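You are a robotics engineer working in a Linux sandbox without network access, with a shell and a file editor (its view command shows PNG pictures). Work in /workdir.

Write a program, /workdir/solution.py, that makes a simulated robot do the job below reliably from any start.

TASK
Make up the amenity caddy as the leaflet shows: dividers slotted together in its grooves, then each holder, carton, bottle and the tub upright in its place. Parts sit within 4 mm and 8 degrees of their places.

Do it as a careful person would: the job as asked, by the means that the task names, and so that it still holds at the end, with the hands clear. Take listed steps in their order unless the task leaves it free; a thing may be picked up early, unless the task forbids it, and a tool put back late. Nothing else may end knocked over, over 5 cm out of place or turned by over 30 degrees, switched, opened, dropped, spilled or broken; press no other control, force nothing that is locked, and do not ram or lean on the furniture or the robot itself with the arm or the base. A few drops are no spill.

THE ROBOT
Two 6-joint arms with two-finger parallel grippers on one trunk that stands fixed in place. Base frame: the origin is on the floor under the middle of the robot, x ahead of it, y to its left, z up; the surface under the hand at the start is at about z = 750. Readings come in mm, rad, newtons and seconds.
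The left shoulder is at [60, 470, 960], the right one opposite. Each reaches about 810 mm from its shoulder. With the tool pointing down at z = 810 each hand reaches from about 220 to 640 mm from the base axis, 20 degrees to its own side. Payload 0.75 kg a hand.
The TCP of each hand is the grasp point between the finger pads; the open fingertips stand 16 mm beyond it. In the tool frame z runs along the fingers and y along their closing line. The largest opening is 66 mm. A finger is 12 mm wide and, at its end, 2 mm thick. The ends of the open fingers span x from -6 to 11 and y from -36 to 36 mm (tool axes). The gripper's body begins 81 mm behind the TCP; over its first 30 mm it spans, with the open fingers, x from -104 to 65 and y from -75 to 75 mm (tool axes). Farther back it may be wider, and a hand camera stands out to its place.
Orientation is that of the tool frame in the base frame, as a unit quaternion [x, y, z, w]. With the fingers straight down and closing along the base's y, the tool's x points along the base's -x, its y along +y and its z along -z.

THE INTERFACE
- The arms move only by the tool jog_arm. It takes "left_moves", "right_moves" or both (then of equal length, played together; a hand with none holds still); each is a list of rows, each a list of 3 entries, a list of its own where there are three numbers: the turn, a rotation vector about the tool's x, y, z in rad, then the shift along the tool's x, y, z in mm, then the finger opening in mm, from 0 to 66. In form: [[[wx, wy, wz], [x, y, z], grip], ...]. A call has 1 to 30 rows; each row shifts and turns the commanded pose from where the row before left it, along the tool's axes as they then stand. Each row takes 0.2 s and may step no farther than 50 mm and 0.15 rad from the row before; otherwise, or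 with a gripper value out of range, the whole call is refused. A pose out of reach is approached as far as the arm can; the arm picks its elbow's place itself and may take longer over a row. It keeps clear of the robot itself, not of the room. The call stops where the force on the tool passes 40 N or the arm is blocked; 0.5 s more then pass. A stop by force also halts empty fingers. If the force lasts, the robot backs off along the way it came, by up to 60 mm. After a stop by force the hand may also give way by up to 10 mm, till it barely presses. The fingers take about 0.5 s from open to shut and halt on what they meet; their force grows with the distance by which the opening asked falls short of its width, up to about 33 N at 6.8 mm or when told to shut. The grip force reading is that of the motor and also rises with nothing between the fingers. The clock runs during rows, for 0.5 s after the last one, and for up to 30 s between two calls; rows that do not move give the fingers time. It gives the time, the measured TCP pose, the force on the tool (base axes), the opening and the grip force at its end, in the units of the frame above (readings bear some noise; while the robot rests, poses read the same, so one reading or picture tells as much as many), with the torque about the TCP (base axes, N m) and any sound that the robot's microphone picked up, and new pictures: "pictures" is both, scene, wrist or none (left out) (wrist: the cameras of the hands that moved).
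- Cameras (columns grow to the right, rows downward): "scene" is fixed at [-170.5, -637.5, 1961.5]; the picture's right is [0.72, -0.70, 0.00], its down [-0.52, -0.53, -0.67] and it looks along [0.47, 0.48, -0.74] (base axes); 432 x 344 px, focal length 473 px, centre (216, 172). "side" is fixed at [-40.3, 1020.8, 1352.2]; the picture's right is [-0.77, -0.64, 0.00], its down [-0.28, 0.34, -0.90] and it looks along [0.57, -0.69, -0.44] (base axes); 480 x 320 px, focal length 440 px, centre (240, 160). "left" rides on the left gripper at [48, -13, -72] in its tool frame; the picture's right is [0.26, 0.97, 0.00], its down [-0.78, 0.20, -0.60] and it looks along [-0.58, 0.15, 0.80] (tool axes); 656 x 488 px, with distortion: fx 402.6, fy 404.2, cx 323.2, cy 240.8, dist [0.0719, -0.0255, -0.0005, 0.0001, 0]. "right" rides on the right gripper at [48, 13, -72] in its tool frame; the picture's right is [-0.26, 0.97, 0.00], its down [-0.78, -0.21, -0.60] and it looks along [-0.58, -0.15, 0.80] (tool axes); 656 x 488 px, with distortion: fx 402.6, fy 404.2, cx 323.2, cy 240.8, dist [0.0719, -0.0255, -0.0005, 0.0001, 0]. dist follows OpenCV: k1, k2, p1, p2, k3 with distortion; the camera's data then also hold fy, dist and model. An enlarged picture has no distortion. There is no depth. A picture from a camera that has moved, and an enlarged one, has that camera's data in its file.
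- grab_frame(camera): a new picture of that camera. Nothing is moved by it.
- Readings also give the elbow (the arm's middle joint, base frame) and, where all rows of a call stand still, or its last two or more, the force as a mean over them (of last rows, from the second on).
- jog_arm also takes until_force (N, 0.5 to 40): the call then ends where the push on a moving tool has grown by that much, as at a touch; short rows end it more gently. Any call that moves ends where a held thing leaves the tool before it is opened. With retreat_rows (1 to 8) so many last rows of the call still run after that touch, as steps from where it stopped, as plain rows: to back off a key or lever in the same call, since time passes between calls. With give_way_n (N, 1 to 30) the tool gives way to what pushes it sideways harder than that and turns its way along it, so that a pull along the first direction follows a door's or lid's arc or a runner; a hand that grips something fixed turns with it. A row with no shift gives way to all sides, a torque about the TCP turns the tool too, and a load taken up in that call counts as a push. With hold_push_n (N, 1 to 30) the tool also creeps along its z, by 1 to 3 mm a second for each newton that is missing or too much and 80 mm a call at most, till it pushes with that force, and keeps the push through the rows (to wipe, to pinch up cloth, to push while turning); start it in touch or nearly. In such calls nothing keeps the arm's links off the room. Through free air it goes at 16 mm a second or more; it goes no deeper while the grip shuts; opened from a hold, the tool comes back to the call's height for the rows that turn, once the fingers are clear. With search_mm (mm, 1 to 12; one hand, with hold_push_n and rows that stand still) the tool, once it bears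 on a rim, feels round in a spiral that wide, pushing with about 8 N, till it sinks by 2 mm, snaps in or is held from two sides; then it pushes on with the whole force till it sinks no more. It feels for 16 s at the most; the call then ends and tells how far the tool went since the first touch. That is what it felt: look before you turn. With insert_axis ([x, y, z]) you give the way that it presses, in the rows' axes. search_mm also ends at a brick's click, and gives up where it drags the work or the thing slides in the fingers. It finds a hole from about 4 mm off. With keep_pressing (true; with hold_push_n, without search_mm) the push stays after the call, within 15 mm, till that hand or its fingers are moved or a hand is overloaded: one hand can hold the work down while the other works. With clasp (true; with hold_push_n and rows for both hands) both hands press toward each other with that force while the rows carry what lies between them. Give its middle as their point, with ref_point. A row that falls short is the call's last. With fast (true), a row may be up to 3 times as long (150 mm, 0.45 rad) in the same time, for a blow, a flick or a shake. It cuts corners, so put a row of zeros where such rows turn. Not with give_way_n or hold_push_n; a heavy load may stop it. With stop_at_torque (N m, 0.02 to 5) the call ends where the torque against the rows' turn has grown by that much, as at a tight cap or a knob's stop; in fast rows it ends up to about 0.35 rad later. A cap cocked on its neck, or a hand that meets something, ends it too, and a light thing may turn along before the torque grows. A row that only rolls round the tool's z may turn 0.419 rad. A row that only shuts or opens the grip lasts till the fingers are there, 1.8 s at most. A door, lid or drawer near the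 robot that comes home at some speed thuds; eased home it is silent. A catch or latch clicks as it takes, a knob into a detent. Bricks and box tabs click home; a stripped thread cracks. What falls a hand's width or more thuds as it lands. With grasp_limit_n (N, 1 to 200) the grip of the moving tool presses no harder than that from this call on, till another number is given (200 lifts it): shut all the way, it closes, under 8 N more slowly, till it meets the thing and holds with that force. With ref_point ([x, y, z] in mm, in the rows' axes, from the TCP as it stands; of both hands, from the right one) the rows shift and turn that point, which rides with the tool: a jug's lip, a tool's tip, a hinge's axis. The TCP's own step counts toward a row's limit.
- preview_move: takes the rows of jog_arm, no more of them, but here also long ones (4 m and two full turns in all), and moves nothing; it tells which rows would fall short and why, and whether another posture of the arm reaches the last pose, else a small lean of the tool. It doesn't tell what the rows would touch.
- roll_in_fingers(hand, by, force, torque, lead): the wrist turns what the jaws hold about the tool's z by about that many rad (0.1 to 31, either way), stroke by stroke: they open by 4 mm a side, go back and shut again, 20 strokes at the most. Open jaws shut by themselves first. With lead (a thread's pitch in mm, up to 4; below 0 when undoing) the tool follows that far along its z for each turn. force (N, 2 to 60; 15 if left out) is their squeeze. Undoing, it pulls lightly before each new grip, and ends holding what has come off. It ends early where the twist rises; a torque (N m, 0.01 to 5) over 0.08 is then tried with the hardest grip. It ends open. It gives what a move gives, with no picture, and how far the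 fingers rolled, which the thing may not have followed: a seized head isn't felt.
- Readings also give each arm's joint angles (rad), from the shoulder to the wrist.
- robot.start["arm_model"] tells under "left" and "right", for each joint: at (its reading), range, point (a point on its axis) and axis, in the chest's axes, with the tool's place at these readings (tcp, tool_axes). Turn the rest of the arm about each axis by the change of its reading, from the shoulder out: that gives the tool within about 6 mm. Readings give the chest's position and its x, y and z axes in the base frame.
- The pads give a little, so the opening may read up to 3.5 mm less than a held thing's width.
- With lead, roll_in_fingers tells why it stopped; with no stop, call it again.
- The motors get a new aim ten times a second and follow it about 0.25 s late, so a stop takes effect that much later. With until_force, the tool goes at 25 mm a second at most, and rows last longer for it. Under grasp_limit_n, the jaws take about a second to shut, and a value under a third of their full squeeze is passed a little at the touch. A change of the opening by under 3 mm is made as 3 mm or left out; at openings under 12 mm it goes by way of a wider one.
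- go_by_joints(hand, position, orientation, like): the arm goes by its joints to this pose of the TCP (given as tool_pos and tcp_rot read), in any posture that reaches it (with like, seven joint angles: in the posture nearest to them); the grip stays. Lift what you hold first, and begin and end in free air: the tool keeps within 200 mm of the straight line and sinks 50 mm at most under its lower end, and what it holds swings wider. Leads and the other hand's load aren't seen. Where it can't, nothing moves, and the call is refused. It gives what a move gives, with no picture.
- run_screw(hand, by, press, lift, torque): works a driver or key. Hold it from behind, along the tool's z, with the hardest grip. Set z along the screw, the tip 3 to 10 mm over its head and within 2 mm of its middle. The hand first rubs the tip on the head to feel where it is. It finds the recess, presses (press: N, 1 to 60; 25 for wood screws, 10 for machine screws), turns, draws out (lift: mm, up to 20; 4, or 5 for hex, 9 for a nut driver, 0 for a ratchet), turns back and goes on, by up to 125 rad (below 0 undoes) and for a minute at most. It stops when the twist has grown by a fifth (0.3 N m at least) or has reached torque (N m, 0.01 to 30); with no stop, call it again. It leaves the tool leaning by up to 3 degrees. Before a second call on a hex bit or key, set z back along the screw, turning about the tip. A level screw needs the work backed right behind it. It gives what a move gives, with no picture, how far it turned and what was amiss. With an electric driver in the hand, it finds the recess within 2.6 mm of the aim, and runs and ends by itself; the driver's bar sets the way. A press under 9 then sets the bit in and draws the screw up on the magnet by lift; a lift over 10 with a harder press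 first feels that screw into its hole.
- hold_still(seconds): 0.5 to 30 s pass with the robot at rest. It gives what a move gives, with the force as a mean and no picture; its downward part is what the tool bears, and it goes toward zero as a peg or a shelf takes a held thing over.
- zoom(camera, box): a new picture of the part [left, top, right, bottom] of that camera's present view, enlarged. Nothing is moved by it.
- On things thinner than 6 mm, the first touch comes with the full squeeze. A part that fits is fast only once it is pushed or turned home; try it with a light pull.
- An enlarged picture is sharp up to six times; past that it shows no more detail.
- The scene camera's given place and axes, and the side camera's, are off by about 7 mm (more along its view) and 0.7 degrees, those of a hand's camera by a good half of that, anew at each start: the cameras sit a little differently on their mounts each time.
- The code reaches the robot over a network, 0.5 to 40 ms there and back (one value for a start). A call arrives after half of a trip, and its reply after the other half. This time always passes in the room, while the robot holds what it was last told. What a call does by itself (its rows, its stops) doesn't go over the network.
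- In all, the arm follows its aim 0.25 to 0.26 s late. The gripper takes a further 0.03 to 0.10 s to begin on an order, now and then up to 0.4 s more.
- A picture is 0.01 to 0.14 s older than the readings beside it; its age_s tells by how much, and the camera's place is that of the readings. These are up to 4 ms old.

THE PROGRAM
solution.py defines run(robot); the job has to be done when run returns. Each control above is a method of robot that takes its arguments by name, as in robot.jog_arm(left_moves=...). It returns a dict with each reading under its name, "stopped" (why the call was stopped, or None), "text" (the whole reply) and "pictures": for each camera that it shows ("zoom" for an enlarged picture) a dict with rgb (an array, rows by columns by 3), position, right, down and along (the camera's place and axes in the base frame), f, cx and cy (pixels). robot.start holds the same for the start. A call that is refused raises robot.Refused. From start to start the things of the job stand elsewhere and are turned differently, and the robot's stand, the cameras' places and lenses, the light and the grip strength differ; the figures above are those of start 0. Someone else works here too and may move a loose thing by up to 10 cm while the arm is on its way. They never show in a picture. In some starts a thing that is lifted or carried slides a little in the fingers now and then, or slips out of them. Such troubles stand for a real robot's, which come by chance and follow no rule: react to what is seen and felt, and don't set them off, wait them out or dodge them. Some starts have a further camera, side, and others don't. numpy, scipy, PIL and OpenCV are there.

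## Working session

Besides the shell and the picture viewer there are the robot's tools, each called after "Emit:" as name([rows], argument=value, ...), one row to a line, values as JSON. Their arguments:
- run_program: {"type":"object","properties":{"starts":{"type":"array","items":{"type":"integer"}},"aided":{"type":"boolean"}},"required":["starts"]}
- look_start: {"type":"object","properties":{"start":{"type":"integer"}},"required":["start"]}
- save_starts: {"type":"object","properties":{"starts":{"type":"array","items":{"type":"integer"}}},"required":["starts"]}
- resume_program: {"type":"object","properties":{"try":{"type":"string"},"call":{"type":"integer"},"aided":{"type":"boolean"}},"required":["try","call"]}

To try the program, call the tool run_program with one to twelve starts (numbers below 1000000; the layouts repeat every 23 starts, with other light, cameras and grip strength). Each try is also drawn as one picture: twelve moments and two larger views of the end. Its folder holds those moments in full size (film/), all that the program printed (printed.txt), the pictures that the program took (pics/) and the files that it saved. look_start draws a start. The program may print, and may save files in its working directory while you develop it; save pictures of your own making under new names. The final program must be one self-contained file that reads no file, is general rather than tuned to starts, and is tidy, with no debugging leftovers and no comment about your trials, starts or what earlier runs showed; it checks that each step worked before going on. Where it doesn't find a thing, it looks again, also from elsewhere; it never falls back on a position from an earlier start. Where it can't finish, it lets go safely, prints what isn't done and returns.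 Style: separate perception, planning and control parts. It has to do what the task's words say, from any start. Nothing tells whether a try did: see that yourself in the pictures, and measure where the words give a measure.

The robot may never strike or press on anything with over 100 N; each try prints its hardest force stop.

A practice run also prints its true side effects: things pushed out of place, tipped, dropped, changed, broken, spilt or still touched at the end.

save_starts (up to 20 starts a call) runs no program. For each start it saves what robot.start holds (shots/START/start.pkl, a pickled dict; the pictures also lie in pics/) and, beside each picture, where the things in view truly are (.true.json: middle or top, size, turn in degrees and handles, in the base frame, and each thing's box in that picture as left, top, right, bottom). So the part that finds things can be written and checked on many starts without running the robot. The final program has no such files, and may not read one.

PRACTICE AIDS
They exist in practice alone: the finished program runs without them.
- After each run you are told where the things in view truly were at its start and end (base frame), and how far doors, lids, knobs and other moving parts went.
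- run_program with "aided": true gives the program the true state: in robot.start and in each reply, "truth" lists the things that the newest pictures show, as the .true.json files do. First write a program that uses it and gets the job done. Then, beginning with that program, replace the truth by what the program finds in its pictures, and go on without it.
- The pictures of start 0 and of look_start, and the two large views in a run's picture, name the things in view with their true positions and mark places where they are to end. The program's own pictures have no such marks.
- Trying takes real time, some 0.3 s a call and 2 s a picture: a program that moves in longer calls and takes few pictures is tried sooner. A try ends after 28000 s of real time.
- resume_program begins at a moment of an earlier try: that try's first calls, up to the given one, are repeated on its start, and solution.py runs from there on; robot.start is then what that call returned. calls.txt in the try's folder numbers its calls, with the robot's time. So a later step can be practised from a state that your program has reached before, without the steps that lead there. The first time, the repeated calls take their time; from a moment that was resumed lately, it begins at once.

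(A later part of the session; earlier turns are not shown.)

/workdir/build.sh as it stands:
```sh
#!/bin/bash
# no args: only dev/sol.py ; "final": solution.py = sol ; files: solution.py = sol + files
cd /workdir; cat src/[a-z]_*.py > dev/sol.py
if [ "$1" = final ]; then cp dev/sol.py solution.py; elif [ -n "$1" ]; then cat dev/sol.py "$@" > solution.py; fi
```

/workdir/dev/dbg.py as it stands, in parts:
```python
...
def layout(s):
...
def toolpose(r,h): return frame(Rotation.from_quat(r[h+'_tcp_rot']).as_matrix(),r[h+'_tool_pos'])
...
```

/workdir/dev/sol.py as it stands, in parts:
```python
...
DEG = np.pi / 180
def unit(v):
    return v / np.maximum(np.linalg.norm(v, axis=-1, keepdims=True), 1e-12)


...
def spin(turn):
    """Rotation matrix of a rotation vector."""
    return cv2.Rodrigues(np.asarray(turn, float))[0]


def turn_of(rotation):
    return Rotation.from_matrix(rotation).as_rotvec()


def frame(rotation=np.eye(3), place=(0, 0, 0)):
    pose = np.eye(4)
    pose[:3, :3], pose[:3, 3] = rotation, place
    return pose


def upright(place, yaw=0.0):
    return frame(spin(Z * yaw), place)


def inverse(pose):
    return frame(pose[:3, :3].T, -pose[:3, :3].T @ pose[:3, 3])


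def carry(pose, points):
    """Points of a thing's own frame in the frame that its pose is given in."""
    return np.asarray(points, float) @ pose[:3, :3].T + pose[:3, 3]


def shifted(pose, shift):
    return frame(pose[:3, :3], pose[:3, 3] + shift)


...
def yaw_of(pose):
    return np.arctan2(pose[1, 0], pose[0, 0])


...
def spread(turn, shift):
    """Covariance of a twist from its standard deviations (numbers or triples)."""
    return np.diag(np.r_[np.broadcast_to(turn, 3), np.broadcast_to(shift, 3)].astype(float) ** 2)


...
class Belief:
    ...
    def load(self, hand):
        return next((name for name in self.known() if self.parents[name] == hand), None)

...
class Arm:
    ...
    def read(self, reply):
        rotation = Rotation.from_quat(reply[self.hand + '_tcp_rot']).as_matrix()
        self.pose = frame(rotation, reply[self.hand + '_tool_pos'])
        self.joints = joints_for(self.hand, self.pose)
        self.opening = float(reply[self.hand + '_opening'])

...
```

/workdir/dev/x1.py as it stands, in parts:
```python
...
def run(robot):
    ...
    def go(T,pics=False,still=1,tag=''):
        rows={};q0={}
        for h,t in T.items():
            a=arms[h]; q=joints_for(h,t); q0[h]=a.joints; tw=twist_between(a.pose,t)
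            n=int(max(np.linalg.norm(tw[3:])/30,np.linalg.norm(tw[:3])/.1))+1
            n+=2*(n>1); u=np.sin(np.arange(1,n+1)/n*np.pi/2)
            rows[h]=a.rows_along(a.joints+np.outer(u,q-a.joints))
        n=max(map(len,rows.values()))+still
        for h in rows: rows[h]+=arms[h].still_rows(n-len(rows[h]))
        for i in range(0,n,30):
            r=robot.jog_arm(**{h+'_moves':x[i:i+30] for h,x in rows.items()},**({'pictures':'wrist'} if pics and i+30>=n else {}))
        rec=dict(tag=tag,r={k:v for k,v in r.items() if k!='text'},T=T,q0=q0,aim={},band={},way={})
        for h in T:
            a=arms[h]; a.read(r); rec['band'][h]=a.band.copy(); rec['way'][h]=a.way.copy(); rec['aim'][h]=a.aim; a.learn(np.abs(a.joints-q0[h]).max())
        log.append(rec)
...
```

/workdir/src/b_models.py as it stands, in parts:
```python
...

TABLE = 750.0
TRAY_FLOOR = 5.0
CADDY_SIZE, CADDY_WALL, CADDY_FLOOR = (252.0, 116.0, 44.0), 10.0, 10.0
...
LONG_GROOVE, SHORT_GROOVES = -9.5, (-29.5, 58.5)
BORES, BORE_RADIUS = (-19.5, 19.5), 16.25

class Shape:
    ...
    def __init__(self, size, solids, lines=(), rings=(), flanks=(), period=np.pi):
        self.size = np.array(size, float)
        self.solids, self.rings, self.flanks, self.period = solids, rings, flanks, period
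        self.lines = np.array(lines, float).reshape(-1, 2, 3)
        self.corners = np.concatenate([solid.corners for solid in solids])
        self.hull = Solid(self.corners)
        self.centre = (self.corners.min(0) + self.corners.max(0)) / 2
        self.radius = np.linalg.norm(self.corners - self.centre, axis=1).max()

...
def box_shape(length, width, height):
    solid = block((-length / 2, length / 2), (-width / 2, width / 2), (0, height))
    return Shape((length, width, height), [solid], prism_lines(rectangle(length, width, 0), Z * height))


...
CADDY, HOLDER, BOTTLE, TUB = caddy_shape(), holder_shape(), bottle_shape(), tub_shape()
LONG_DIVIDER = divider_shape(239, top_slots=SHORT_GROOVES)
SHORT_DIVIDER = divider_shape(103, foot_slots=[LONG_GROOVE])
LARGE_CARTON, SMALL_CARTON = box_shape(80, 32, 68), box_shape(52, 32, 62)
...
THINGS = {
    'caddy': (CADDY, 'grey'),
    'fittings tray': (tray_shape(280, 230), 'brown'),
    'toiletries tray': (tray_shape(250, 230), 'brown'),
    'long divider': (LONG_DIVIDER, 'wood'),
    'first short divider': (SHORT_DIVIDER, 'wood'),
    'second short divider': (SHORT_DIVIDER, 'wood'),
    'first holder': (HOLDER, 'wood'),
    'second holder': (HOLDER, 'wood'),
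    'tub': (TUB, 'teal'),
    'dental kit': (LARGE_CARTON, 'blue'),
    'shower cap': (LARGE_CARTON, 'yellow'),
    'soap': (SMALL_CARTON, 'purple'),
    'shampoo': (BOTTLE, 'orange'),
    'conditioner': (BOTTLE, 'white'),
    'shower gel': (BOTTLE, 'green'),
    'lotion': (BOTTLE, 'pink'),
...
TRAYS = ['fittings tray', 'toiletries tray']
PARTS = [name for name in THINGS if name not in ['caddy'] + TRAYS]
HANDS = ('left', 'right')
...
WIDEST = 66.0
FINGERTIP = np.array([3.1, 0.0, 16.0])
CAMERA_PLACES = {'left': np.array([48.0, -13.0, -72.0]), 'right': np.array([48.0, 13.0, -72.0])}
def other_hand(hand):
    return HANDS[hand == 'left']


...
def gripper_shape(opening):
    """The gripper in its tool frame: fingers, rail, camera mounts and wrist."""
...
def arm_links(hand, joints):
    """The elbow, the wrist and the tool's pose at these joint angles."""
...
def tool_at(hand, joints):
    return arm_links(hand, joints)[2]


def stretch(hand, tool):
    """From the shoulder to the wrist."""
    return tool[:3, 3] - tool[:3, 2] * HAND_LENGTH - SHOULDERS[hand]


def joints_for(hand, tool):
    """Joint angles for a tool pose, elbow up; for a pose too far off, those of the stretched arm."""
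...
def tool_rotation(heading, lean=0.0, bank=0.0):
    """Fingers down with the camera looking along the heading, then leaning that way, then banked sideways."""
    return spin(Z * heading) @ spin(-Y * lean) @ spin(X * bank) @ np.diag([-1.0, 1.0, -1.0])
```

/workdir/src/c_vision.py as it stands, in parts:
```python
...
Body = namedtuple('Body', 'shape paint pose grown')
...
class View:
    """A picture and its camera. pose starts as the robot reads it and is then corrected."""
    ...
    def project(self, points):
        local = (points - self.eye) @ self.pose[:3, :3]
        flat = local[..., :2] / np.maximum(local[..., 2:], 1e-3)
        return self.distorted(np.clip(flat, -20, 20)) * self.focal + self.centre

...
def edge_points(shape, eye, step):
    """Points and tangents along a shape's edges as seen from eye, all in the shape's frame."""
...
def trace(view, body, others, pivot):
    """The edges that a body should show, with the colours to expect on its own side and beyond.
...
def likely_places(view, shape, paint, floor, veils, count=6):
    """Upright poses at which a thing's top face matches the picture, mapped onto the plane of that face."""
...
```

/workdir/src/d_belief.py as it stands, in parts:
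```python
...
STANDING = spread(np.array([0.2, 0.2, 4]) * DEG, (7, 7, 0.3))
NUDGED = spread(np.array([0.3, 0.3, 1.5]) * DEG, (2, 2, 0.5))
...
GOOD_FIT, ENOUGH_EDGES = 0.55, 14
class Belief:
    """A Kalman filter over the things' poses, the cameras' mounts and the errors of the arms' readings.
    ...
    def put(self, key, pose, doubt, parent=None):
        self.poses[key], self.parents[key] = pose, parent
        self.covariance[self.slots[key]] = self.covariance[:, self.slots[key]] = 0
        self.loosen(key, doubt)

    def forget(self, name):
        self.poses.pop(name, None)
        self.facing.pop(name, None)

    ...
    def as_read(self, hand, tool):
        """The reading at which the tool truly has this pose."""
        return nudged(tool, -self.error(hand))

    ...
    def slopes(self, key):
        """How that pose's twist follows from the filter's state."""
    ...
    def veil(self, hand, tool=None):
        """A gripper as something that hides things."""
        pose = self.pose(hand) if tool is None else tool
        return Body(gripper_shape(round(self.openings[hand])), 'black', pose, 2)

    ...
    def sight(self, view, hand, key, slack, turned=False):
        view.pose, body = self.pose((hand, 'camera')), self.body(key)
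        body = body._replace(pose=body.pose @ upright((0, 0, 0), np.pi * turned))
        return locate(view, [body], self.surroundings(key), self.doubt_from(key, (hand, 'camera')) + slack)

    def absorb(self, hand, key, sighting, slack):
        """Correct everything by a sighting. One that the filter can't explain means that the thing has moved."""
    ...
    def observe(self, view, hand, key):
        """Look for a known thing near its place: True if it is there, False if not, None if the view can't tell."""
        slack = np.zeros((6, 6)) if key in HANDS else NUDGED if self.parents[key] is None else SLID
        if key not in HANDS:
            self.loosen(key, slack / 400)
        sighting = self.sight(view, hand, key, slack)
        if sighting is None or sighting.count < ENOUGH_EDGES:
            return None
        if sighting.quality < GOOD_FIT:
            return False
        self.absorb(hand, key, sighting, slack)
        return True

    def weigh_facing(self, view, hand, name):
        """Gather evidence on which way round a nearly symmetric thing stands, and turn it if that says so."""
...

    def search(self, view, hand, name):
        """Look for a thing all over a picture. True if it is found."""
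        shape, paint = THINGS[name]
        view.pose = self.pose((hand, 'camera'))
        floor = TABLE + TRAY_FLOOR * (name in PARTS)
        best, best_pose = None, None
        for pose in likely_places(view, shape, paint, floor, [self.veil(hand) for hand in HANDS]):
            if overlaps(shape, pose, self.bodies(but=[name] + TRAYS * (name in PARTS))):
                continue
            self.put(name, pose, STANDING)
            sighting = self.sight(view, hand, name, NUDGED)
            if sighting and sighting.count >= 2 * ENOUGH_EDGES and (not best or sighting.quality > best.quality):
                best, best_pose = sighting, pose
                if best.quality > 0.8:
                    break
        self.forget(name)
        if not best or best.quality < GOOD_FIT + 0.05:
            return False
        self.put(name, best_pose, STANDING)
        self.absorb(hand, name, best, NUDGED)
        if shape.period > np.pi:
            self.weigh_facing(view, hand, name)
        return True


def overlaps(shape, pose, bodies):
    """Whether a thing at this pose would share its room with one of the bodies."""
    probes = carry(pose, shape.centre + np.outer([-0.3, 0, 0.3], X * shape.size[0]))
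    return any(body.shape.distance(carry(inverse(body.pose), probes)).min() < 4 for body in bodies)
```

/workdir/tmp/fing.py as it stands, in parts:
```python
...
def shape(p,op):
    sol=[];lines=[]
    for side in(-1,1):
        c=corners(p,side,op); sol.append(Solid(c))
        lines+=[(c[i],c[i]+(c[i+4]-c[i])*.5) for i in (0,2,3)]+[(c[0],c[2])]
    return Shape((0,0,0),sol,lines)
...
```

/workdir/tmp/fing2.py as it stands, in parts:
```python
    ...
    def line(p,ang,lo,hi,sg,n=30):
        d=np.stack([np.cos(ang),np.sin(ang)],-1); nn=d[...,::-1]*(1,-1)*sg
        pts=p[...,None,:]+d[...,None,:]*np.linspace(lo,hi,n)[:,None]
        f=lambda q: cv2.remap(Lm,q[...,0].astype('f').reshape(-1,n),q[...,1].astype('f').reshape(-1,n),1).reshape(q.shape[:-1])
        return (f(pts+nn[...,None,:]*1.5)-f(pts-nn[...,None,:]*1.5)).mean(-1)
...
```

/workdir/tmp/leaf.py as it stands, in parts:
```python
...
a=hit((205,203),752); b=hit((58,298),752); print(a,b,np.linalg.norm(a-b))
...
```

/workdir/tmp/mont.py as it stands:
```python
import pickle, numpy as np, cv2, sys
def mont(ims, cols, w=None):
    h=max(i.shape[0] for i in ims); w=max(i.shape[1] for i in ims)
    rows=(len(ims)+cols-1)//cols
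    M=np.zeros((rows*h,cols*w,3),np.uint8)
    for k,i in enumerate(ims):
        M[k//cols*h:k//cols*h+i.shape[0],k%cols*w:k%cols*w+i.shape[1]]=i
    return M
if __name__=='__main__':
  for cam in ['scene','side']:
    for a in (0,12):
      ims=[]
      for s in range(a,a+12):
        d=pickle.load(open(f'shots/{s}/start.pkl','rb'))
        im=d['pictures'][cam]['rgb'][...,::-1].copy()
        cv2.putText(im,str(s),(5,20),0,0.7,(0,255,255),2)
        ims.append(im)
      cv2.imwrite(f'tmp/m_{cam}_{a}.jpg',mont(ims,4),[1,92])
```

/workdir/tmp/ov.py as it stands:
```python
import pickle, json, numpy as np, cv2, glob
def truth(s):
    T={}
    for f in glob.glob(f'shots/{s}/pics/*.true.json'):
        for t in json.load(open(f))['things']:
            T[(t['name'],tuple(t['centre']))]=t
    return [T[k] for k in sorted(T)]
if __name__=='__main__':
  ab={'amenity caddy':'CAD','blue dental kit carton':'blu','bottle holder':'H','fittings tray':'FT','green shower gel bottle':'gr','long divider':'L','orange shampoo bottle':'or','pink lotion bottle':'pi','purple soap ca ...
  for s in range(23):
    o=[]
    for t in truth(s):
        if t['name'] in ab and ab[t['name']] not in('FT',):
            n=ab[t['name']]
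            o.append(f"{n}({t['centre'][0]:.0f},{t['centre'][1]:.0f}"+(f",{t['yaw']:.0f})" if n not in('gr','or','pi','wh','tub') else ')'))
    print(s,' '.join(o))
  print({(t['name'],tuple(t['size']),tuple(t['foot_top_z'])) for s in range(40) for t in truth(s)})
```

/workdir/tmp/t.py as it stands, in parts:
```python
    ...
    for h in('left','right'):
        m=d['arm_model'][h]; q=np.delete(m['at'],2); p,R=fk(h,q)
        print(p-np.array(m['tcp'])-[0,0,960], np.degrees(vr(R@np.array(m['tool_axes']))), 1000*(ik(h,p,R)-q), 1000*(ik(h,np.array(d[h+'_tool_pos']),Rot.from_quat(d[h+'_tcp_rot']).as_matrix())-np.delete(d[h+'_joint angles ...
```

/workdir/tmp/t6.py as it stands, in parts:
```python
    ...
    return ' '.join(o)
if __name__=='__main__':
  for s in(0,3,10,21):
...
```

```bash
cd /workdir; cat dev/x1.py; ls runs/008_start0 runs/006_start0; cat runs/008_start0/calls.txt | head -20; python3 - <<'E'
import pickle
r=pickle.load(open('/workdir/shots/0/start.pkl','rb'))
for k,v in r.items():
    if k not in('pictures','arm_model'): print(k,repr(v)[:300])
print({k:(v if k!='rgb' else v.shape) for k,v in r['pictures']['left'].items()})
print(r['arm_model']['left'])
E
```

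```text
import pickle, time
np.set_printoptions(precision=2, suppress=True, linewidth=170)
def run(robot):
    arms={h:Arm(h,robot.start) for h in HANDS}; log=[]; rng=np.random.default_rng(1)
    def go(T,pics=False,still=1,tag=''):
        rows={};q0={}
        for h,t in T.items():
            a=arms[h]; q=joints_for(h,t); q0[h]=a.joints; tw=twist_between(a.pose,t)
            n=int(max(np.linalg.norm(tw[3:])/30,np.linalg.norm(tw[:3])/.1))+1
            n+=2*(n>1); u=np.sin(np.arange(1,n+1)/n*np.pi/2)
            rows[h]=a.rows_along(a.joints+np.outer(u,q-a.joints))
        n=max(map(len,rows.values()))+still
        for h in rows: rows[h]+=arms[h].still_rows(n-len(rows[h]))
        for i in range(0,n,30):
            r=robot.jog_arm(**{h+'_moves':x[i:i+30] for h,x in rows.items()},**({'pictures':'wrist'} if pics and i+30>=n else {}))
        rec=dict(tag=tag,r={k:v for k,v in r.items() if k!='text'},T=T,q0=q0,aim={},band={},way={})
        for h in T:
            a=arms[h]; a.read(r); rec['band'][h]=a.band.copy(); rec['way'][h]=a.way.copy(); rec['aim'][h]=a.aim; a.learn(np.abs(a.joints-q0[h]).max())
        log.append(rec)
    cy={0:-12,3:-13,10:43,21:44}
    base={'left':frame(tool_rotation(-55*DEG,10*DEG),(400,130,900)),'right':frame(tool_rotation(55*DEG,10*DEG),(400,-110,900))}
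    go(base,True,tag='far'); go(base,tag='fix'); go(base,True,tag='fix2')
    for i in range(14):
        T={h:nudged(b,np.r_[rng.normal(size=3)*.3*DEG,rng.normal(size=3)*1.5]) for h,b in base.items()}
        go(T,tag='small'); go(T,i<8,tag='fix')
    for i in range(3):
        go({h:shifted(b,Z*30) for h,b in base.items()},tag='up'); go({h:shifted(b,Z*15) for h,b in base.items()},True,tag='down');go(base,True,tag='down')
    for i in range(4):
        T={h:nudged(b,np.r_[rng.normal(size=3)*6*DEG,rng.uniform(-60,20),(1 if h=='left' else -1)*rng.uniform(0,60),rng.uniform(0,60)]) for h,b in base.items()}
        go(T,tag='far'); go(T,True,tag='fix')
    for i in range(3):
        r=robot.hold_still(seconds=1); print(r['left_tool_pos'],r['right_tool_pos'])
    pickle.dump(dict(start=robot.start,log=log),open('x1.pkl','wb'))
    a=arms['left']; keep=a.aim
    for x,z in((260,786),(240,786),(220,786),(200,786),(180,786),(160,786),(120,786),(180,840),(120,860)):
        a.aim=keep; rows=a.rows_to(frame(tool_rotation(0),(x,100,950)))+a.rows_to(frame(tool_rotation(0),(x,100,z)))
        r=robot.preview_move(left_moves=rows); print(x,z,r['text'][:160].replace('\n',' '))
runs/006_start0:
calls.txt
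film
film.png
hyst.pkl
pics
printed.txt
shots.pkl
solution.py

runs/008_start0:
calls.txt
film
film.png
pics
printed.txt
solution.py
x1.pkl
1 3.2 s jog_arm
2 4.1 s jog_arm
3 5.1 s jog_arm
4 6.0 s jog_arm
5 7.0 s jog_arm
6 7.9 s jog_arm
7 8.9 s jog_arm
8 9.8 s jog_arm
9 10.8 s jog_arm
10 11.7 s jog_arm
11 12.7 s jog_arm
12 13.6 s jog_arm
13 14.6 s jog_arm
14 15.5 s jog_arm
15 16.5 s jog_arm
16 17.4 s jog_arm
17 18.4 s jog_arm
18 19.4 s jog_arm
19 20.3 s jog_arm
20 21.3 s jog_arm
stopped None
text 'time_s: 0.0\nleft_tool_pos: [341.4, 93.7, 1026.1]\nleft_tcp_rot: [0.0, 1.0, 0.004, -0.004]\nleft_force: [-0.1, 0.0, 0.9]\nleft_torque: [0.02, 0.01, -0.01]\nleft_opening: 66.0\nleft_grasp_force: 0.1\nleft_joint angles: [0.929, 0.405, 0.0, 1.122, 0.002, 1.628, 0.927]\nleft_elbow: [164.3, 331.9, 1212.
time_s 0.0
left_tool_pos [341.4, 93.7, 1026.1]
left_tcp_rot [0.0, 1.0, 0.004, -0.004]
left_force [-0.1, 0.0, 0.9]
left_torque [0.02, 0.01, -0.01]
left_opening 66.0
left_grasp_force 0.1
left_joint angles [0.929, 0.405, 0.0, 1.122, 0.002, 1.628, 0.927]
left_elbow [164.3, 331.9, 1212.0]
right_tool_pos [346.2, -234.1, 1000.1]
right_tcp_rot [-0.001, 1.0, -0.003, -0.004]
right_force [-0.4, -0.1, -0.2]
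right_torque [-0.03, -0.03, 0.03]
right_opening 66.0
right_grasp_force 0.1
right_joint angles [0.689, 0.063, 0.0, 1.696, 0.0, 1.395, 0.686]
right_elbow [119.9, -420.0, 1255.9]
chest position [-0.1, -0.2, 960.0]
chest axes [[1.0, 0.0, 0.0], [0.0, 1.0, 0.0], [0.0, 0.0, 1.0]]
{'position': array([ 294.4,   80.8, 1099.3]), 'right': array([-0.2552,  0.9669,  0.0121]), 'down': array([0.7815, 0.1989, 0.5914]), 'along': array([ 0.5693,  0.1603, -0.8064]), 'f': 402.6, 'cx': 323.2, 'cy': 240.8, 'fy': 404.2, 'dist': array([ 0.0719, -0.0255, -0.0005,  0.0001,  0.    ]), 'model': 'radial', 'age_s': 0.118, 'rgb': (488, 656, 3)}
{'at': [0.92764, 0.40439, 0.0, 1.12225, 0.00227, 1.62804, 0.92625], 'range': [[-3.05433, 3.05433], [-1.81514, 1.22173], [0.0, 0.0], [0.03491, 3.10669], [-3.05433, 3.05433], [-1.8326, 2.19911], [-3.05433, 3.05433]], 'point': [[60.0, 470.0, -48.0], [60.0, 470.0, 0.0], [60.0, 470.0, 0.0], [163.6, 331.7, 252.4], [283.4, 171.8, 261.2], [343.3, 91.9, 265.6], [342.3, 92.8, 160.8]], 'axis': [[0.0, 0.0, -1.0], [0.8003, 0.5997, 0.0], [0.0, 0.0, 0.0], [0.8003, 0.5997, 0.0], [-0.5991, 0.7995, -0.0441], [0.8003, 0.5996, -0.0023], [0.0098, -0.0092, 0.9999]], 'slides': [False, False, False, False, False, False, False], 'tcp': [341.5, 93.7, 65.9], 'tool_axes': [[-1.0, 0.0008, 0.009], [0.0009, 1.0, 0.0092], [-0.009, 0.0092, -0.9999]]}
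```

```bash
cd /workdir
OMP_NUM_THREADS=1 python3 - <<'E'
import sys; sys.path.insert(0,'dev')
from dbg import *
ims=[]
for s in (0,10,19,5):
    r=pickle.load(open(f'shots/{s}/start.pkl','rb'))
    for c in ('scene','side'):
        if c in r['pictures']:
            im=cv2.resize(r['pictures'][c]['rgb'][...,::-1],None,fx=1.6,fy=1.6,interpolation=cv2.INTER_CUBIC)
            v=View(r['pictures'][c],np.ones(3,np.float32)); P=layout(s); t=P['fittings tray'][:3,3]
            for dx,z,col in((150,750,(0,0,255)),(200,750,(0,255,0)),(200,900,(0,255,0)),(250,1000,(255,0,0))):
                p=(v.project(np.array([[t[0]+dx,t[1]-200,z],[t[0]+dx,t[1]+250,z]]))*1.6).astype(int); cv2.line(im,tuple(p[0]),tuple(p[1]),col,1)
            ims.append(cv2.copyMakeBorder(im,0,560-im.shape[0],0,770-im.shape[1],cv2.BORDER_CONSTANT))
ims=ims[:4]
cv2.imwrite('tmp/a.jpg',np.vstack([np.hstack(ims[:2]),np.hstack(ims[2:4])]))
E
```

```text
(no output)
```

View /workdir/tmp/a.jpg

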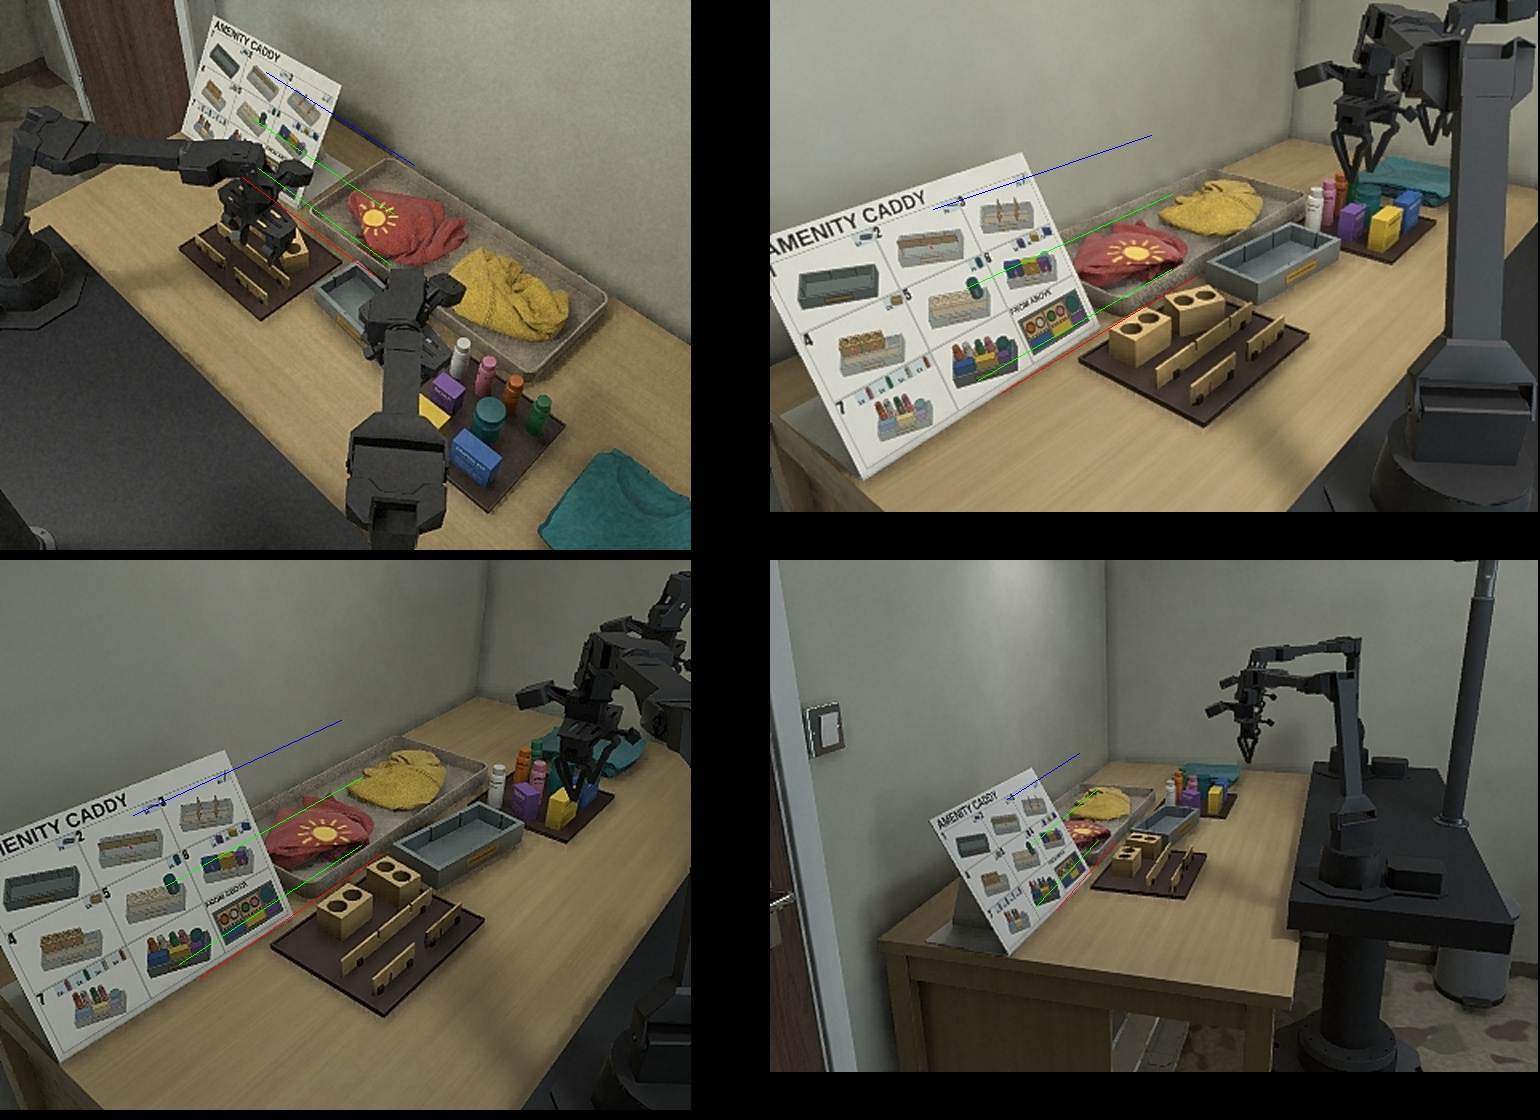

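```bash
cd /workdir; OMP_NUM_THREADS=1 python3 - <<'E'
import sys; sys.path.insert(0,'dev')
from dbg import *
ims=[]
for s in (0,6,16,12,2,8,20,13,39,35):
    r=pickle.load(open(f'shots/{s}/start.pkl','rb')); P=layout(s)
    v=View(r['pictures']['right'],np.ones(3,np.float32)); p=v.project(P['soap'][:3,3]+Z*40).astype(int)
    im=cv2.copyMakeBorder(r['pictures']['right']['rgb'][...,::-1].copy(),200,200,200,200,cv2.BORDER_CONSTANT)
    p=np.clip(p,-80,[700,560])+200
    im=cv2.resize(im[p[1]-100:p[1]+100,p[0]-100:p[0]+100],None,fx=1.4,fy=1.4); cv2.putText(im,f"{s} {yaw_of(P['soap'])/DEG:.0f}",(5,20),0,.7,(255,255,255),2); ims.append(im)
cv2.imwrite('tmp/a.jpg',np.vstack([np.hstack(ims[:5]),np.hstack(ims[5:])]))
E
ls pics | head -20; ls tmp/leaf.py; head -30 tmp/leaf.py
```

```text
tmp/leaf.py
import sys; sys.path.insert(0,'tmp')
from ov import truth
from mont import mont
import numpy as np, cv2, pickle
def ray(p,uv): return p['along']+p['right']*(uv[0]-p['cx'])/p['f']+p['down']*(uv[1]-p['cy'])/p['f']
def proj(p,X):
    d=X-p['position']; return np.stack([p['cx']+p['f']*(d@p['right'])/(d@p['along']),p['cy']+p['f']*(d@p['down'])/(d@p['along'])],-1)
p=pickle.load(open('shots/0/start.pkl','rb'))['pictures']['side']
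def hit(uv,z): r=ray(p,uv); return p['position']+r*(z-p['position'][2])/r[2]
a=hit((205,203),752); b=hit((58,298),752); print(a,b,np.linalg.norm(a-b))
r=ray(p,(158,96)); e=(b-a)/np.linalg.norm(a-b); c=p['position']+r*((a-p['position'])@e)/(r@e); print(c)
ims=[]
for s in range(40):
    P=pickle.load(open(f'shots/{s}/start.pkl','rb'))['pictures']
    y=[t for t in truth(s) if t['name'].startswith('yellow')][0]['centre']
    off=np.array([round((y[0]-412)/50)*50,round((y[1]+240)/50)*50,0])
    u,v=np.meshgrid(np.linspace(0.72,-0.06,300),np.linspace(0.48,-0.08,150))
    X=a+off+u[...,None]*(b-a)+v[...,None]*(c-a)
    best=None
    for k in('side','scene'):
        uv=proj(P[k],X).astype(np.float32); ar=cv2.contourArea(np.array([uv[0,0],uv[0,-1],uv[-1,-1],uv[-1,0]]))
        if best is None or ar>best[0]: best=(ar,cv2.remap(P[k]['rgb'][...,::-1].copy(),uv[...,0],uv[...,1],cv2.INTER_CUBIC))
    ims.append(best[1])
cv2.imwrite('tmp/a.jpg',mont(ims,5))
```

View /workdir/tmp/a.jpg

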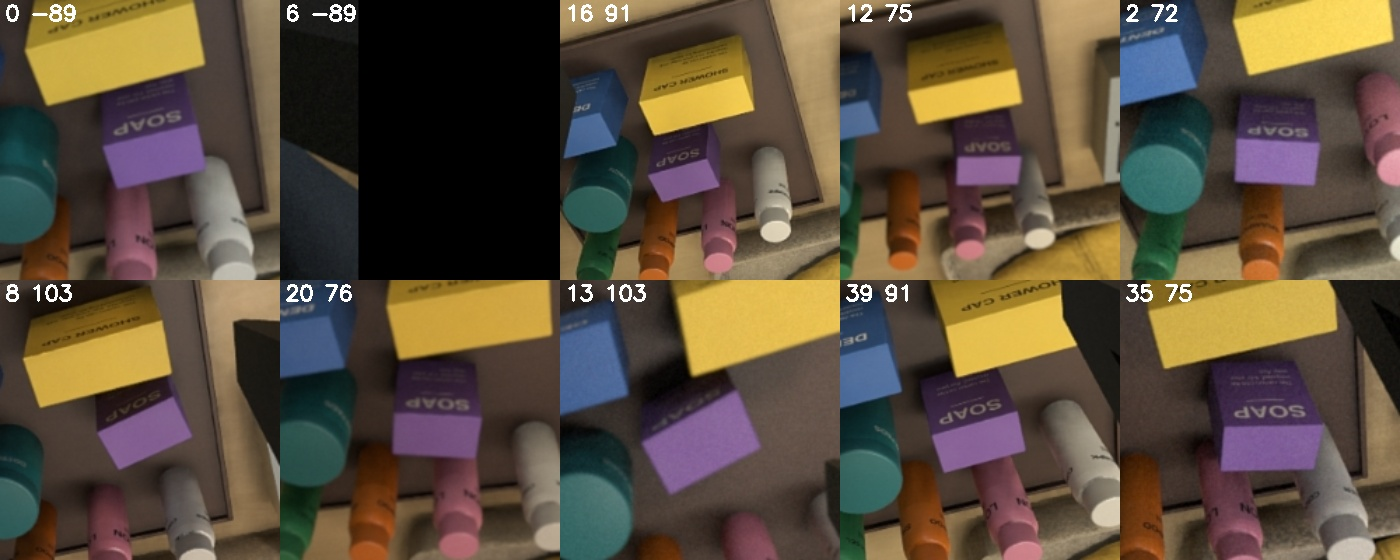

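```bash
cd /workdir; cat > src/e_planning.py <<'E'


# ======================================================================================
# Planning: where parts belong, how to hold them, where to look from and which way to go
# ======================================================================================

BACK_ROW, FRONT_ROW, COLUMNS = 20.25, -29.75, (-73.75, 14.5, 88.25)


def in_caddy(x, y, yaw=0.0):
    return 'caddy', upright((x, y, CADDY_FLOOR), yaw)


def in_holder(name, bore):
    return name, upright((BORES[bore], 0, BORE_FLOOR))


# The leaflet's steps. Each names its parts, what they sit in and their poses there.
LEAFLET = [
    {'long divider': in_caddy(0, LONG_GROOVE)},
    {'first short divider': in_caddy(SHORT_GROOVES[0], 0, 90 * DEG),
     'second short divider': in_caddy(SHORT_GROOVES[1], 0, 90 * DEG)},
    {'first holder': in_caddy(COLUMNS[0], BACK_ROW), 'second holder': in_caddy(COLUMNS[1], BACK_ROW)},
    {'tub': in_caddy(COLUMNS[2], BACK_ROW)},
    {'soap': in_caddy(COLUMNS[2], FRONT_ROW), 'shower cap': in_caddy(COLUMNS[1], FRONT_ROW),
     'dental kit': in_caddy(COLUMNS[0], FRONT_ROW)},
    {'shampoo': in_holder('first holder', 0), 'conditioner': in_holder('first holder', 1),
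     'shower gel': in_holder('second holder', 0), 'lotion': in_holder('second holder', 1)},
]
PLACES = {name: place for step in LEAFLET for name, place in step.items()}

# shape: the fingertips' depths below its top and their offsets along it, the best first
PINCHES = {
    LONG_DIVIDER: ((16,), (0, 14, -14, 30, -50)),
    SHORT_DIVIDER: ((16, 12), (12, 18, 25, 32, -30, -37)),
    HOLDER: ((13,), (0, -10, 10)),
    TUB: ((24, 18, 12), (0,)),
    LARGE_CARTON: ((20, 15, 11), (0, -12, 12)),
    SMALL_CARTON: ((20, 15, 11), (0, -7, 7)),
    BOTTLE: ((32, 26), (0,)),
}
LEANS = np.array([0, 10, -10, 20, -20, 30, -30, 40, -40]) * DEG
PLATFORM = Body(box_shape(500, 1400, 83), 'black', upright((-80, 0, TABLE)), 0)
GRIPPER_BALLS = np.array([(0, 0, -8, 40), (0, -40, -58, 34), (0, 40, -58, 34), (0, -48, -95, 38), (0, 48, -95, 38),
                          (48, 0, -88, 34), (-70, 0, -116, 50), (0, 0, -150, 50), (0, 0, -200, 50)], float)

Grasp = namedtuple('Grasp', 'hand hold width depth opening')
Setting = namedtuple('Setting', 'seat opening')


def strain(hand, reading):
    """How awkward a pose is for an arm: 0 where it is easy, inf where the arm can't take it."""
    span = np.linalg.norm(stretch(hand, reading))
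    if not 240 < span < 590:
        return np.inf
    forearm, wrist, roll = np.abs(joints_for(hand, reading)[3:])
    if forearm > 1.7 or not 0.3 < wrist < 2.05 or roll > 2.7:
        return np.inf
    return (max(span - 520, 0) / 35) ** 2 + max(roll - 1.8, 0) * (1 + 8 * max(wrist - 1.5, 0)) + 2 * max(0.6 - wrist, 0)


def arm_balls(hand, tool):
    """Balls (x, y, z, radius) that cover an arm from its elbow on."""
    elbow, wrist, _ = arm_links(hand, joints_for(hand, tool))
    return np.r_[np.c_[carry(tool, GRIPPER_BALLS[:, :3]), GRIPPER_BALLS[:, 3]],
                 np.c_[np.linspace(elbow, wrist, 6), np.full(6, 45)]]


def gap_between(balls, others):
    return (np.linalg.norm(balls[:, None, :3] - others[:, :3], axis=2) - balls[:, 3:] - others[:, 3]).min()


@functools.lru_cache(None)
def outline(shape):
    return np.r_[edge_points(shape, 1000 * Z, 2.5)[0], shape.corners]


class Room:
    """The table and the bodies that a gripper has to keep clear of."""

    FAR = 30.0

    def __init__(self, bodies):
        self.bodies = bodies + [PLATFORM]
        self.points = np.concatenate([carry(body.pose, outline(body.shape)) for body in self.bodies])

    def clearance(self, tool, opening):
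        gripper = gripper_shape(round(opening))
        local, corners = carry(inverse(tool), self.points), carry(tool, gripper.corners)
        local = local[(np.abs(local - gripper.centre) < gripper.extent + self.FAR).all(1)]
        gaps = [gripper.distance(local).min(initial=self.FAR), corners[:, 2].min() - TABLE]
        for body in self.bodies:
            local = carry(inverse(body.pose), corners)
            if (np.abs(local - body.shape.centre) < body.shape.extent + self.FAR).all(1).any():
                gaps.append(body.shape.distance(local).min())
        return min(gaps)

    def height_along(self, start, end, width):
        """How high things stand within that width of a way."""
        way, points = (end - start)[:2], self.points[:, :2] - start[:2]
        share = np.clip(points @ way / (way @ way + 1e-6), 0, 1)
        near = np.linalg.norm(points - np.outer(share, way), axis=1) < width
        return self.points[near & (self.points[:, 0] > PLATFORM_EDGE + 1), 2].max(initial=TABLE + 45)


def turns_of(shape):
    """The turns about its own upright axis that leave a thing as it was."""
    return [upright((0, 0, 0), yaw) for yaw in np.arange(0, 2 * np.pi - 0.01, shape.period or 15 * DEG)]


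def pinch(tips, heading, lean):
    """The tool's pose with the middle of its fingertips at this point."""
    rotation = tool_rotation(heading, lean)
    return frame(rotation, tips - rotation @ FINGERTIP)


def holds_of(shape):
    """Ways to hold a thing from above: the tool's pose in its frame, the width, the depth and how poor a way it is."""
    depths, offsets = PINCHES[shape]
    length, width, height = shape.size
    sides = [(0.0, width)] + [(np.pi, width)] * (shape.period > np.pi)
    sides += [(np.pi / 2, length)] * (width < length < WIDEST - 10)
    for (heading, across), depth, offset, lean in itertools.product(sides, depths, offsets, LEANS):
        tips = spin(Z * heading)[:, 0] * offset if across == length else X * offset
        poor = (lean / 0.45) ** 2 + 0.1 * (depths[0] - depth) + 0.04 * (abs(offset) - abs(offsets[0]))
        yield pinch(tips + Z * (height - depth), heading, lean), across, depth, poor


def best_turn(belief, hand, room, poses, hold, width, rise, needed, wanted):
    """Of a thing's equal poses the one that suits a hold best: its cost, its index and the fingers' clearance."""
    tools = [pose @ hold for pose in poses]
    strains = [max(strain(hand, belief.as_read(hand, shifted(tool, Z * z))) for z in (0, rise)) for tool in tools]
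    strains = [value + 0.05 * abs(joints_for(hand, tool)[5]) for value, tool in zip(strains, tools)]
    best = np.inf, 0, 0
    for index in np.argsort(strains):
        if strains[index] >= best[0]:
            break
        clearance = room.clearance(tools[index], width)
        if clearance >= needed:
            best = min(best, (strains[index] + 6 * (max(wanted - clearance, 0) / wanted) ** 2, index, clearance))
    return best


def plan_setting(belief, hand, name, hold, width, room):
    """How to set a part into its place with this hold, and the cost of it."""
    parent, seat = PLACES[name]
    seats = [seat @ turn for turn in turns_of(THINGS[name][0])]
    poses = [shifted(belief.pose(parent) @ seat, 3 * Z) for seat in seats]
    cost, index, clearance = best_turn(belief, hand, room, poses, hold, width, 80, 2.5, 9)
    return cost, Setting(seats[index], min(width + np.clip(clearance, 6, 12), WIDEST))


def plan_grasp(belief, name):
    """The hand and the hold that serve best both to pick a part up and to set it in. None if there is none."""
    shape, pose = THINGS[name][0], belief.pose(name)
    room, turns = Room(belief.bodies(but=[name])), turns_of(shape)
    best, best_cost = None, np.inf
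    for hold, width, depth, poor in sorted(holds_of(shape), key=lambda way: way[3]):
        for hand in HANDS:
            if poor >= best_cost:
                return best
            cost, index, clearance = best_turn(belief, hand, room, [pose @ t for t in turns], hold, width, 110, 4.5, 14)
            if poor + cost < best_cost:
                cost += plan_setting(belief, hand, name, hold, width, room)[0]
            if poor + cost < best_cost:
                opening = min(width + np.clip(clearance, 10, 24), WIDEST)
                best, best_cost = Grasp(hand, turns[index] @ hold, width, depth, opening), poor + cost
    return best


def route(belief, hand, goal):
    """Tool poses that lead straight up, across above everything and straight down to a goal."""
    start, load = belief.pose(hand), belief.load(hand)
    corners = gripper_shape(round(WIDEST)).corners
    width = 70.0
    if load:
        held = carry(belief.poses[load], THINGS[load][0].corners)
        corners, width = np.r_[corners, held], max(width, np.linalg.norm(held[:, :2], axis=1).max() + 25)
    level = Room(belief.bodies(but=[load])).height_along(start[:3, 3], goal[:3, 3], width) + 25
    return [shifted(tool, Z * max(level - carry(tool, corners)[:, 2].min(), 0)) for tool in (start, goal)] + [goal]


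def passage(hand, start, goal, pace):
    """Joint angles, row by row, for a straight way that begins and ends gently; pace is in mm a row."""
    first, last = joints_for(hand, start), joints_for(hand, goal)
    length = max(np.linalg.norm(goal[:3, 3] - start[:3, 3]), 180 * np.abs(last - first)[3:].max())
    count = int(1.5 * length / pace) + 1
    path = []
    for share in (1 - np.cos(np.arange(1, count + 1) * np.pi / count)) / 2:
        rotation = tool_at(hand, first + share * (last - first))[:3, :3]
        path.append(joints_for(hand, frame(rotation, start[:3, 3] + share * (goal[:3, 3] - start[:3, 3]))))
    return path


def swept_balls(hand, tools):
    """Balls that cover an arm on its way through these tool poses."""
    ways = [joints for start, goal in zip(tools, tools[1:]) for joints in passage(hand, start, goal, 90)]
    return np.concatenate([arm_balls(hand, tool) for tool in [tools[0]] + [tool_at(hand, j) for j in ways]])


def viewpoints(belief, hand, target, distances, headings, leans, through):
    """Reachable tool poses, with their strain, whose camera sees the target past this point of the tool."""
    ray = unit(through - CAMERA_PLACES[hand])
    for distance, heading, lean in itertools.product(distances, headings, leans):
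        rotation = tool_rotation(heading, lean)
        tool = frame(rotation, target - rotation @ (CAMERA_PLACES[hand] + distance * ray))
        cost = strain(hand, belief.as_read(hand, tool))
        if np.isfinite(cost):
            yield tool, cost


def clear_way(belief, hand, tool, room, busy):
    """Whether a hand can go to this pose without coming near the things or the balls of the other arm."""
    return (gap_between(arm_balls(hand, tool), busy) > 20 and room.clearance(tool, WIDEST) >= Room.FAR
            and gap_between(swept_balls(hand, [belief.pose(hand)] + route(belief, hand, tool)),
                            arm_balls(other_hand(hand), belief.pose(other_hand(hand)))) > 5)


def plan_overview(belief, hand, target, distance, heading=0.0, lean=0.0):
    """A pose from which the camera has a spot between its open fingers, about from that side. None if there is none."""
    room, busy = Room(belief.bodies()), arm_balls(other_hand(hand), belief.pose(other_hand(hand)))
    options = [(cost + np.linalg.norm(turn_of(tool[:3, :3] @ tool_rotation(heading, lean).T)) * 4, tool)
               for tool, cost in viewpoints(belief, hand, target, [distance], heading + np.arange(-6, 7) * 15 * DEG,
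                                            LEANS[:7], np.array([-4.0, 0, 16]))]
    options.sort(key=lambda option: option[0])
    return next((tool for _, tool in options if clear_way(belief, hand, tool, room, busy)), None)


def relative_doubt(view, bodies, veils, pivot):
    """The covariance that one picture leaves between the first two bodies."""
    doubt = np.zeros((6, 6))
    for index in (0, 1):
        edges = trace(view, bodies[index], bodies[:index] + bodies[index + 1:] + veils, pivot)
        information = (edges.slopes.T * edges.weights) @ edges.slopes * min(1, 25 / (edges.weights.sum() + 1e-6))
        doubt += np.linalg.inv(information + np.linalg.inv(spread(5 * DEG, 10)))
    return doubt


def plan_watch(belief, views, hand, name, entering):
    """Where the other hand's camera adds most to this hand's own while its load, at that pose, goes in."""
    watcher, parent, (shape, paint) = other_hand(hand), PLACES[name][0], THINGS[name]
    tool, foot = entering @ inverse(belief.poses[name]), entering[:3, 3]
    bodies = [Body(shape, paint, entering, 0), belief.body(parent)] + belief.bodies(but=[name, parent] + TRAYS)

    def knowledge(who, pose):
        views[who].pose = pose @ belief.poses[who, 'camera']
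        return np.linalg.inv(relative_doubt(views[who], bodies, [belief.veil(hand, tool), belief.veil(who, pose)], foot))

    room, own = Room(belief.bodies(but=[name])), knowledge(hand, tool)
    busy = swept_balls(hand, [belief.pose(hand)] + route(belief, hand, tool) + [shifted(tool, -40 * Z)])
    busy = np.r_[busy, np.c_[carry(entering, shape.corners[::3]), np.full(len(shape.corners[::3]), 10)]]
    weights = np.array([20, 20, shape.size[0] / 2 * (shape.period > 0), 1, 1, 0.5]) ** 2
    options = [(cost + 4 * np.sqrt(weights @ np.diag(np.linalg.inv(own + knowledge(watcher, pose)))) ** 0.5 * 10, pose)
               for pose, cost in viewpoints(belief, watcher, foot, (210, 260, 320), np.arange(-9, 10) * 20 * DEG,
                                            np.array([10, 30]) * DEG, np.array([6.0, 0, 16]))
               if cost < 3 and gap_between(arm_balls(watcher, pose), busy) > 20]
    options.sort(key=lambda option: option[0])
    return next((pose for _, pose in options if clear_way(belief, watcher, pose, room, busy)), None)
E
python3 - <<'E'
import re
p='/workdir/src/b_models.py'; s=open(p).read()
s=s.replace("BORES, BORE_RADIUS = (-19.5, 19.5), 16.25","BORES, BORE_RADIUS, BORE_FLOOR = (-19.5, 19.5), 16.25, 6.0")
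s=s.replace("TABLE = 750.0\n","TABLE, PLATFORM_EDGE = 750.0, 170.0\n")
s=s.replace("""        self.centre = (self.corners.min(0) + self.corners.max(0)) / 2
""","""        self.centre, self.extent = (self.corners.min(0) + self.corners.max(0)) / 2, np.ptp(self.corners, axis=0) / 2
""")
open(p,'w').write(s)
p='/workdir/src/d_belief.py'; s=open(p).read()
i=s.index("    def search(self"); j=s.index("def overlaps(")
s=s[:i]+'''    def floor_at(self, place):
        """The height of what a thing at this place stands on."""
        for name in TRAYS:
            if name in self.poses and (np.abs(carry(inverse(self.pose(name)), place))[:2] < THINGS[name][0].extent[:2]).all():
                return TABLE + TRAY_FLOOR
        return TABLE

    def search(self, view, hand, name):
        """Look for a thing all over a picture. True if it is found."""
        shape, paint = THINGS[name]
        view.pose = self.pose((hand, 'camera'))
        floor = TABLE + TRAY_FLOOR * (name in PARTS)
        others = self.bodies(but=[name] + TRAYS * (name in PARTS))
        places = [pose for pose in likely_places(view, shape, paint, floor, [self.veil(hand) for hand in HANDS])
                  if not overlaps(shape, pose, others)]
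        best, best_pose = None, None
        for place in places:
            if name in PARTS and all(tray in self.poses for tray in TRAYS):
                place[2, 3] = self.floor_at(place[:3, 3])
            for yaw in (0, np.pi)[:1 + (shape.period > np.pi)]:
                self.put(name, place @ upright((0, 0, 0), yaw), STANDING)
                sighting = self.sight(view, hand, name, NUDGED)
                if sighting and sighting.count >= 2 * ENOUGH_EDGES and (not best or sighting.quality > best.quality):
                    best, best_pose = sighting, self.poses[name]
            if best and best.quality > 0.75:
                break
        self.forget(name)
        if not best or best.quality < GOOD_FIT + 0.05 * (name not in TRAYS):
            return False
        self.put(name, best_pose, STANDING + spread((0, 0, 30 * DEG * (shape.period > 0)), (200, 200, 0)))
        self.absorb(hand, name, best, NUDGED)
        if shape.period > np.pi:
            self.weigh_facing(view, hand, name)
        return True


'''+s[j:]
s=s.replace("""        if sighting.quality < GOOD_FIT:
            return False
        self.absorb""","""        if sighting.quality < (0.75 if key in HANDS else GOOD_FIT):
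            return False
        self.absorb""")
open(p,'w').write(s)
E
cat > tmp/p1.py <<'E'
import sys; sys.path.insert(0,'dev')
from dbg import *
def descr(hand,tool):
    z=tool[:3,2]; h=-tool[:3,0]
    head=np.arctan2(-tool[0,1],tool[1,1]); lean=np.arcsin(z[:2]@[np.cos(head),np.sin(head)])
    return f"h{head/DEG:.0f} l{lean/DEG:.0f} s{np.linalg.norm(stretch(hand,tool)):.0f}"
def belief_for(s):
    r=pickle.load(open(f'shots/{s}/start.pkl','rb')); P=layout(s)
    V={h:View(r['pictures'][h],np.ones(3,np.float32)) for h in HANDS}
    B=Belief({h:toolpose(r,h) for h in HANDS},{h:V[h].pose for h in HANDS})
    for n,p in P.items(): B.put(n,p,STANDING)
    return B,V,P
if __name__=='__main__':
  for s in map(int,sys.argv[1:]):
    B,V,P=belief_for(s)
    c=P['caddy'].copy(); c[0,3]=min(320,P['fittings tray'][0,3]-115-70); c[1,3]*=abs(c[1,3])<30; B.poses['caddy']=c
    print('==',s)
    for step in LEAFLET:
        for n in step:
            t=time.time(); g=plan_grasp(B,n); t1=time.time()-t
            if g is None: print(n,'NONE'); B.put(n,PLACES[n][1],STANDING,PLACES[n][0]); continue
            room=Room(B.bodies(but=[n])); cost,st=plan_setting(B,g.hand,n,g.hold,g.width,room)
            pick=B.pose(n)@g.hold; goal=B.pose(PLACES[n][0])@st.seat; place=goal@g.hold
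            B.readings[g.hand]=shifted(pick,Z*100); B.put(n,inverse(g.hold),STANDING,g.hand); B.openings[g.hand]=g.width
            t=time.time(); w=plan_watch(B,V,g.hand,n,shifted(goal,Z*(40 if PLACES[n][0]=='caddy' else 48))); t2=time.time()-t
            o=other_hand(g.hand)
            if w is not None: B.readings[o]=w
            print(f"{n[:12]:12} {g.hand[0]} w{g.width:.0f} d{g.depth} o{g.opening:.0f} pick {descr(g.hand,pick)} c{room.clearance(pick,g.width):.0f} | set {descr(g.hand,place)} c{room.clearance(place,g.width):.0f} | watch",w is not None and descr(o,w)+f" d{np.linalg.norm((w@B.poses[o,'camera'])[:3,3]-goal[:3,3]-Z*40):.0f}",f"{t1:.1f}s {t2:.1f}s")
            B.readings[g.hand]=frame(tool_rotation(0),(350,300*(1 if g.hand=='left' else -1),950)); B.openings[g.hand]=66
            B.put(n,PLACES[n][1],STANDING,PLACES[n][0])
E
./build.sh; OMP_NUM_THREADS=1 python3 tmp/p1.py 0 3 19
```

```text
== 0Traceback (most recent call last):
  File "/workdir/tmp/p1.py", line 20, in <module>
    t=time.time(); g=plan_grasp(B,n); t1=time.time()-t
                     ~~~~~~~~~~^^^^^
  File "/workdir/dev/sol.py", line 1041, in plan_grasp
    for hold, width, depth, poor in sorted(holds_of(shape), key=lambda way: way[3]):
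                                    ~~~~~~^^^^^^^^^^^^^^^^^^^^^^^^^^^^^^^^^^^^^^^^^
  File "/workdir/dev/sol.py", line 1005, in holds_of
    sides += [(np.pi / 2, length)] * (width < length < WIDEST - 10)
             ~~~~~~~~~~~~~~~~~~~~~~^~~~~~~~~~~~~~~~~~~~~~~~~~~~~~~~
TypeError: can't multiply sequence by non-int of type 'numpy.bool'
```

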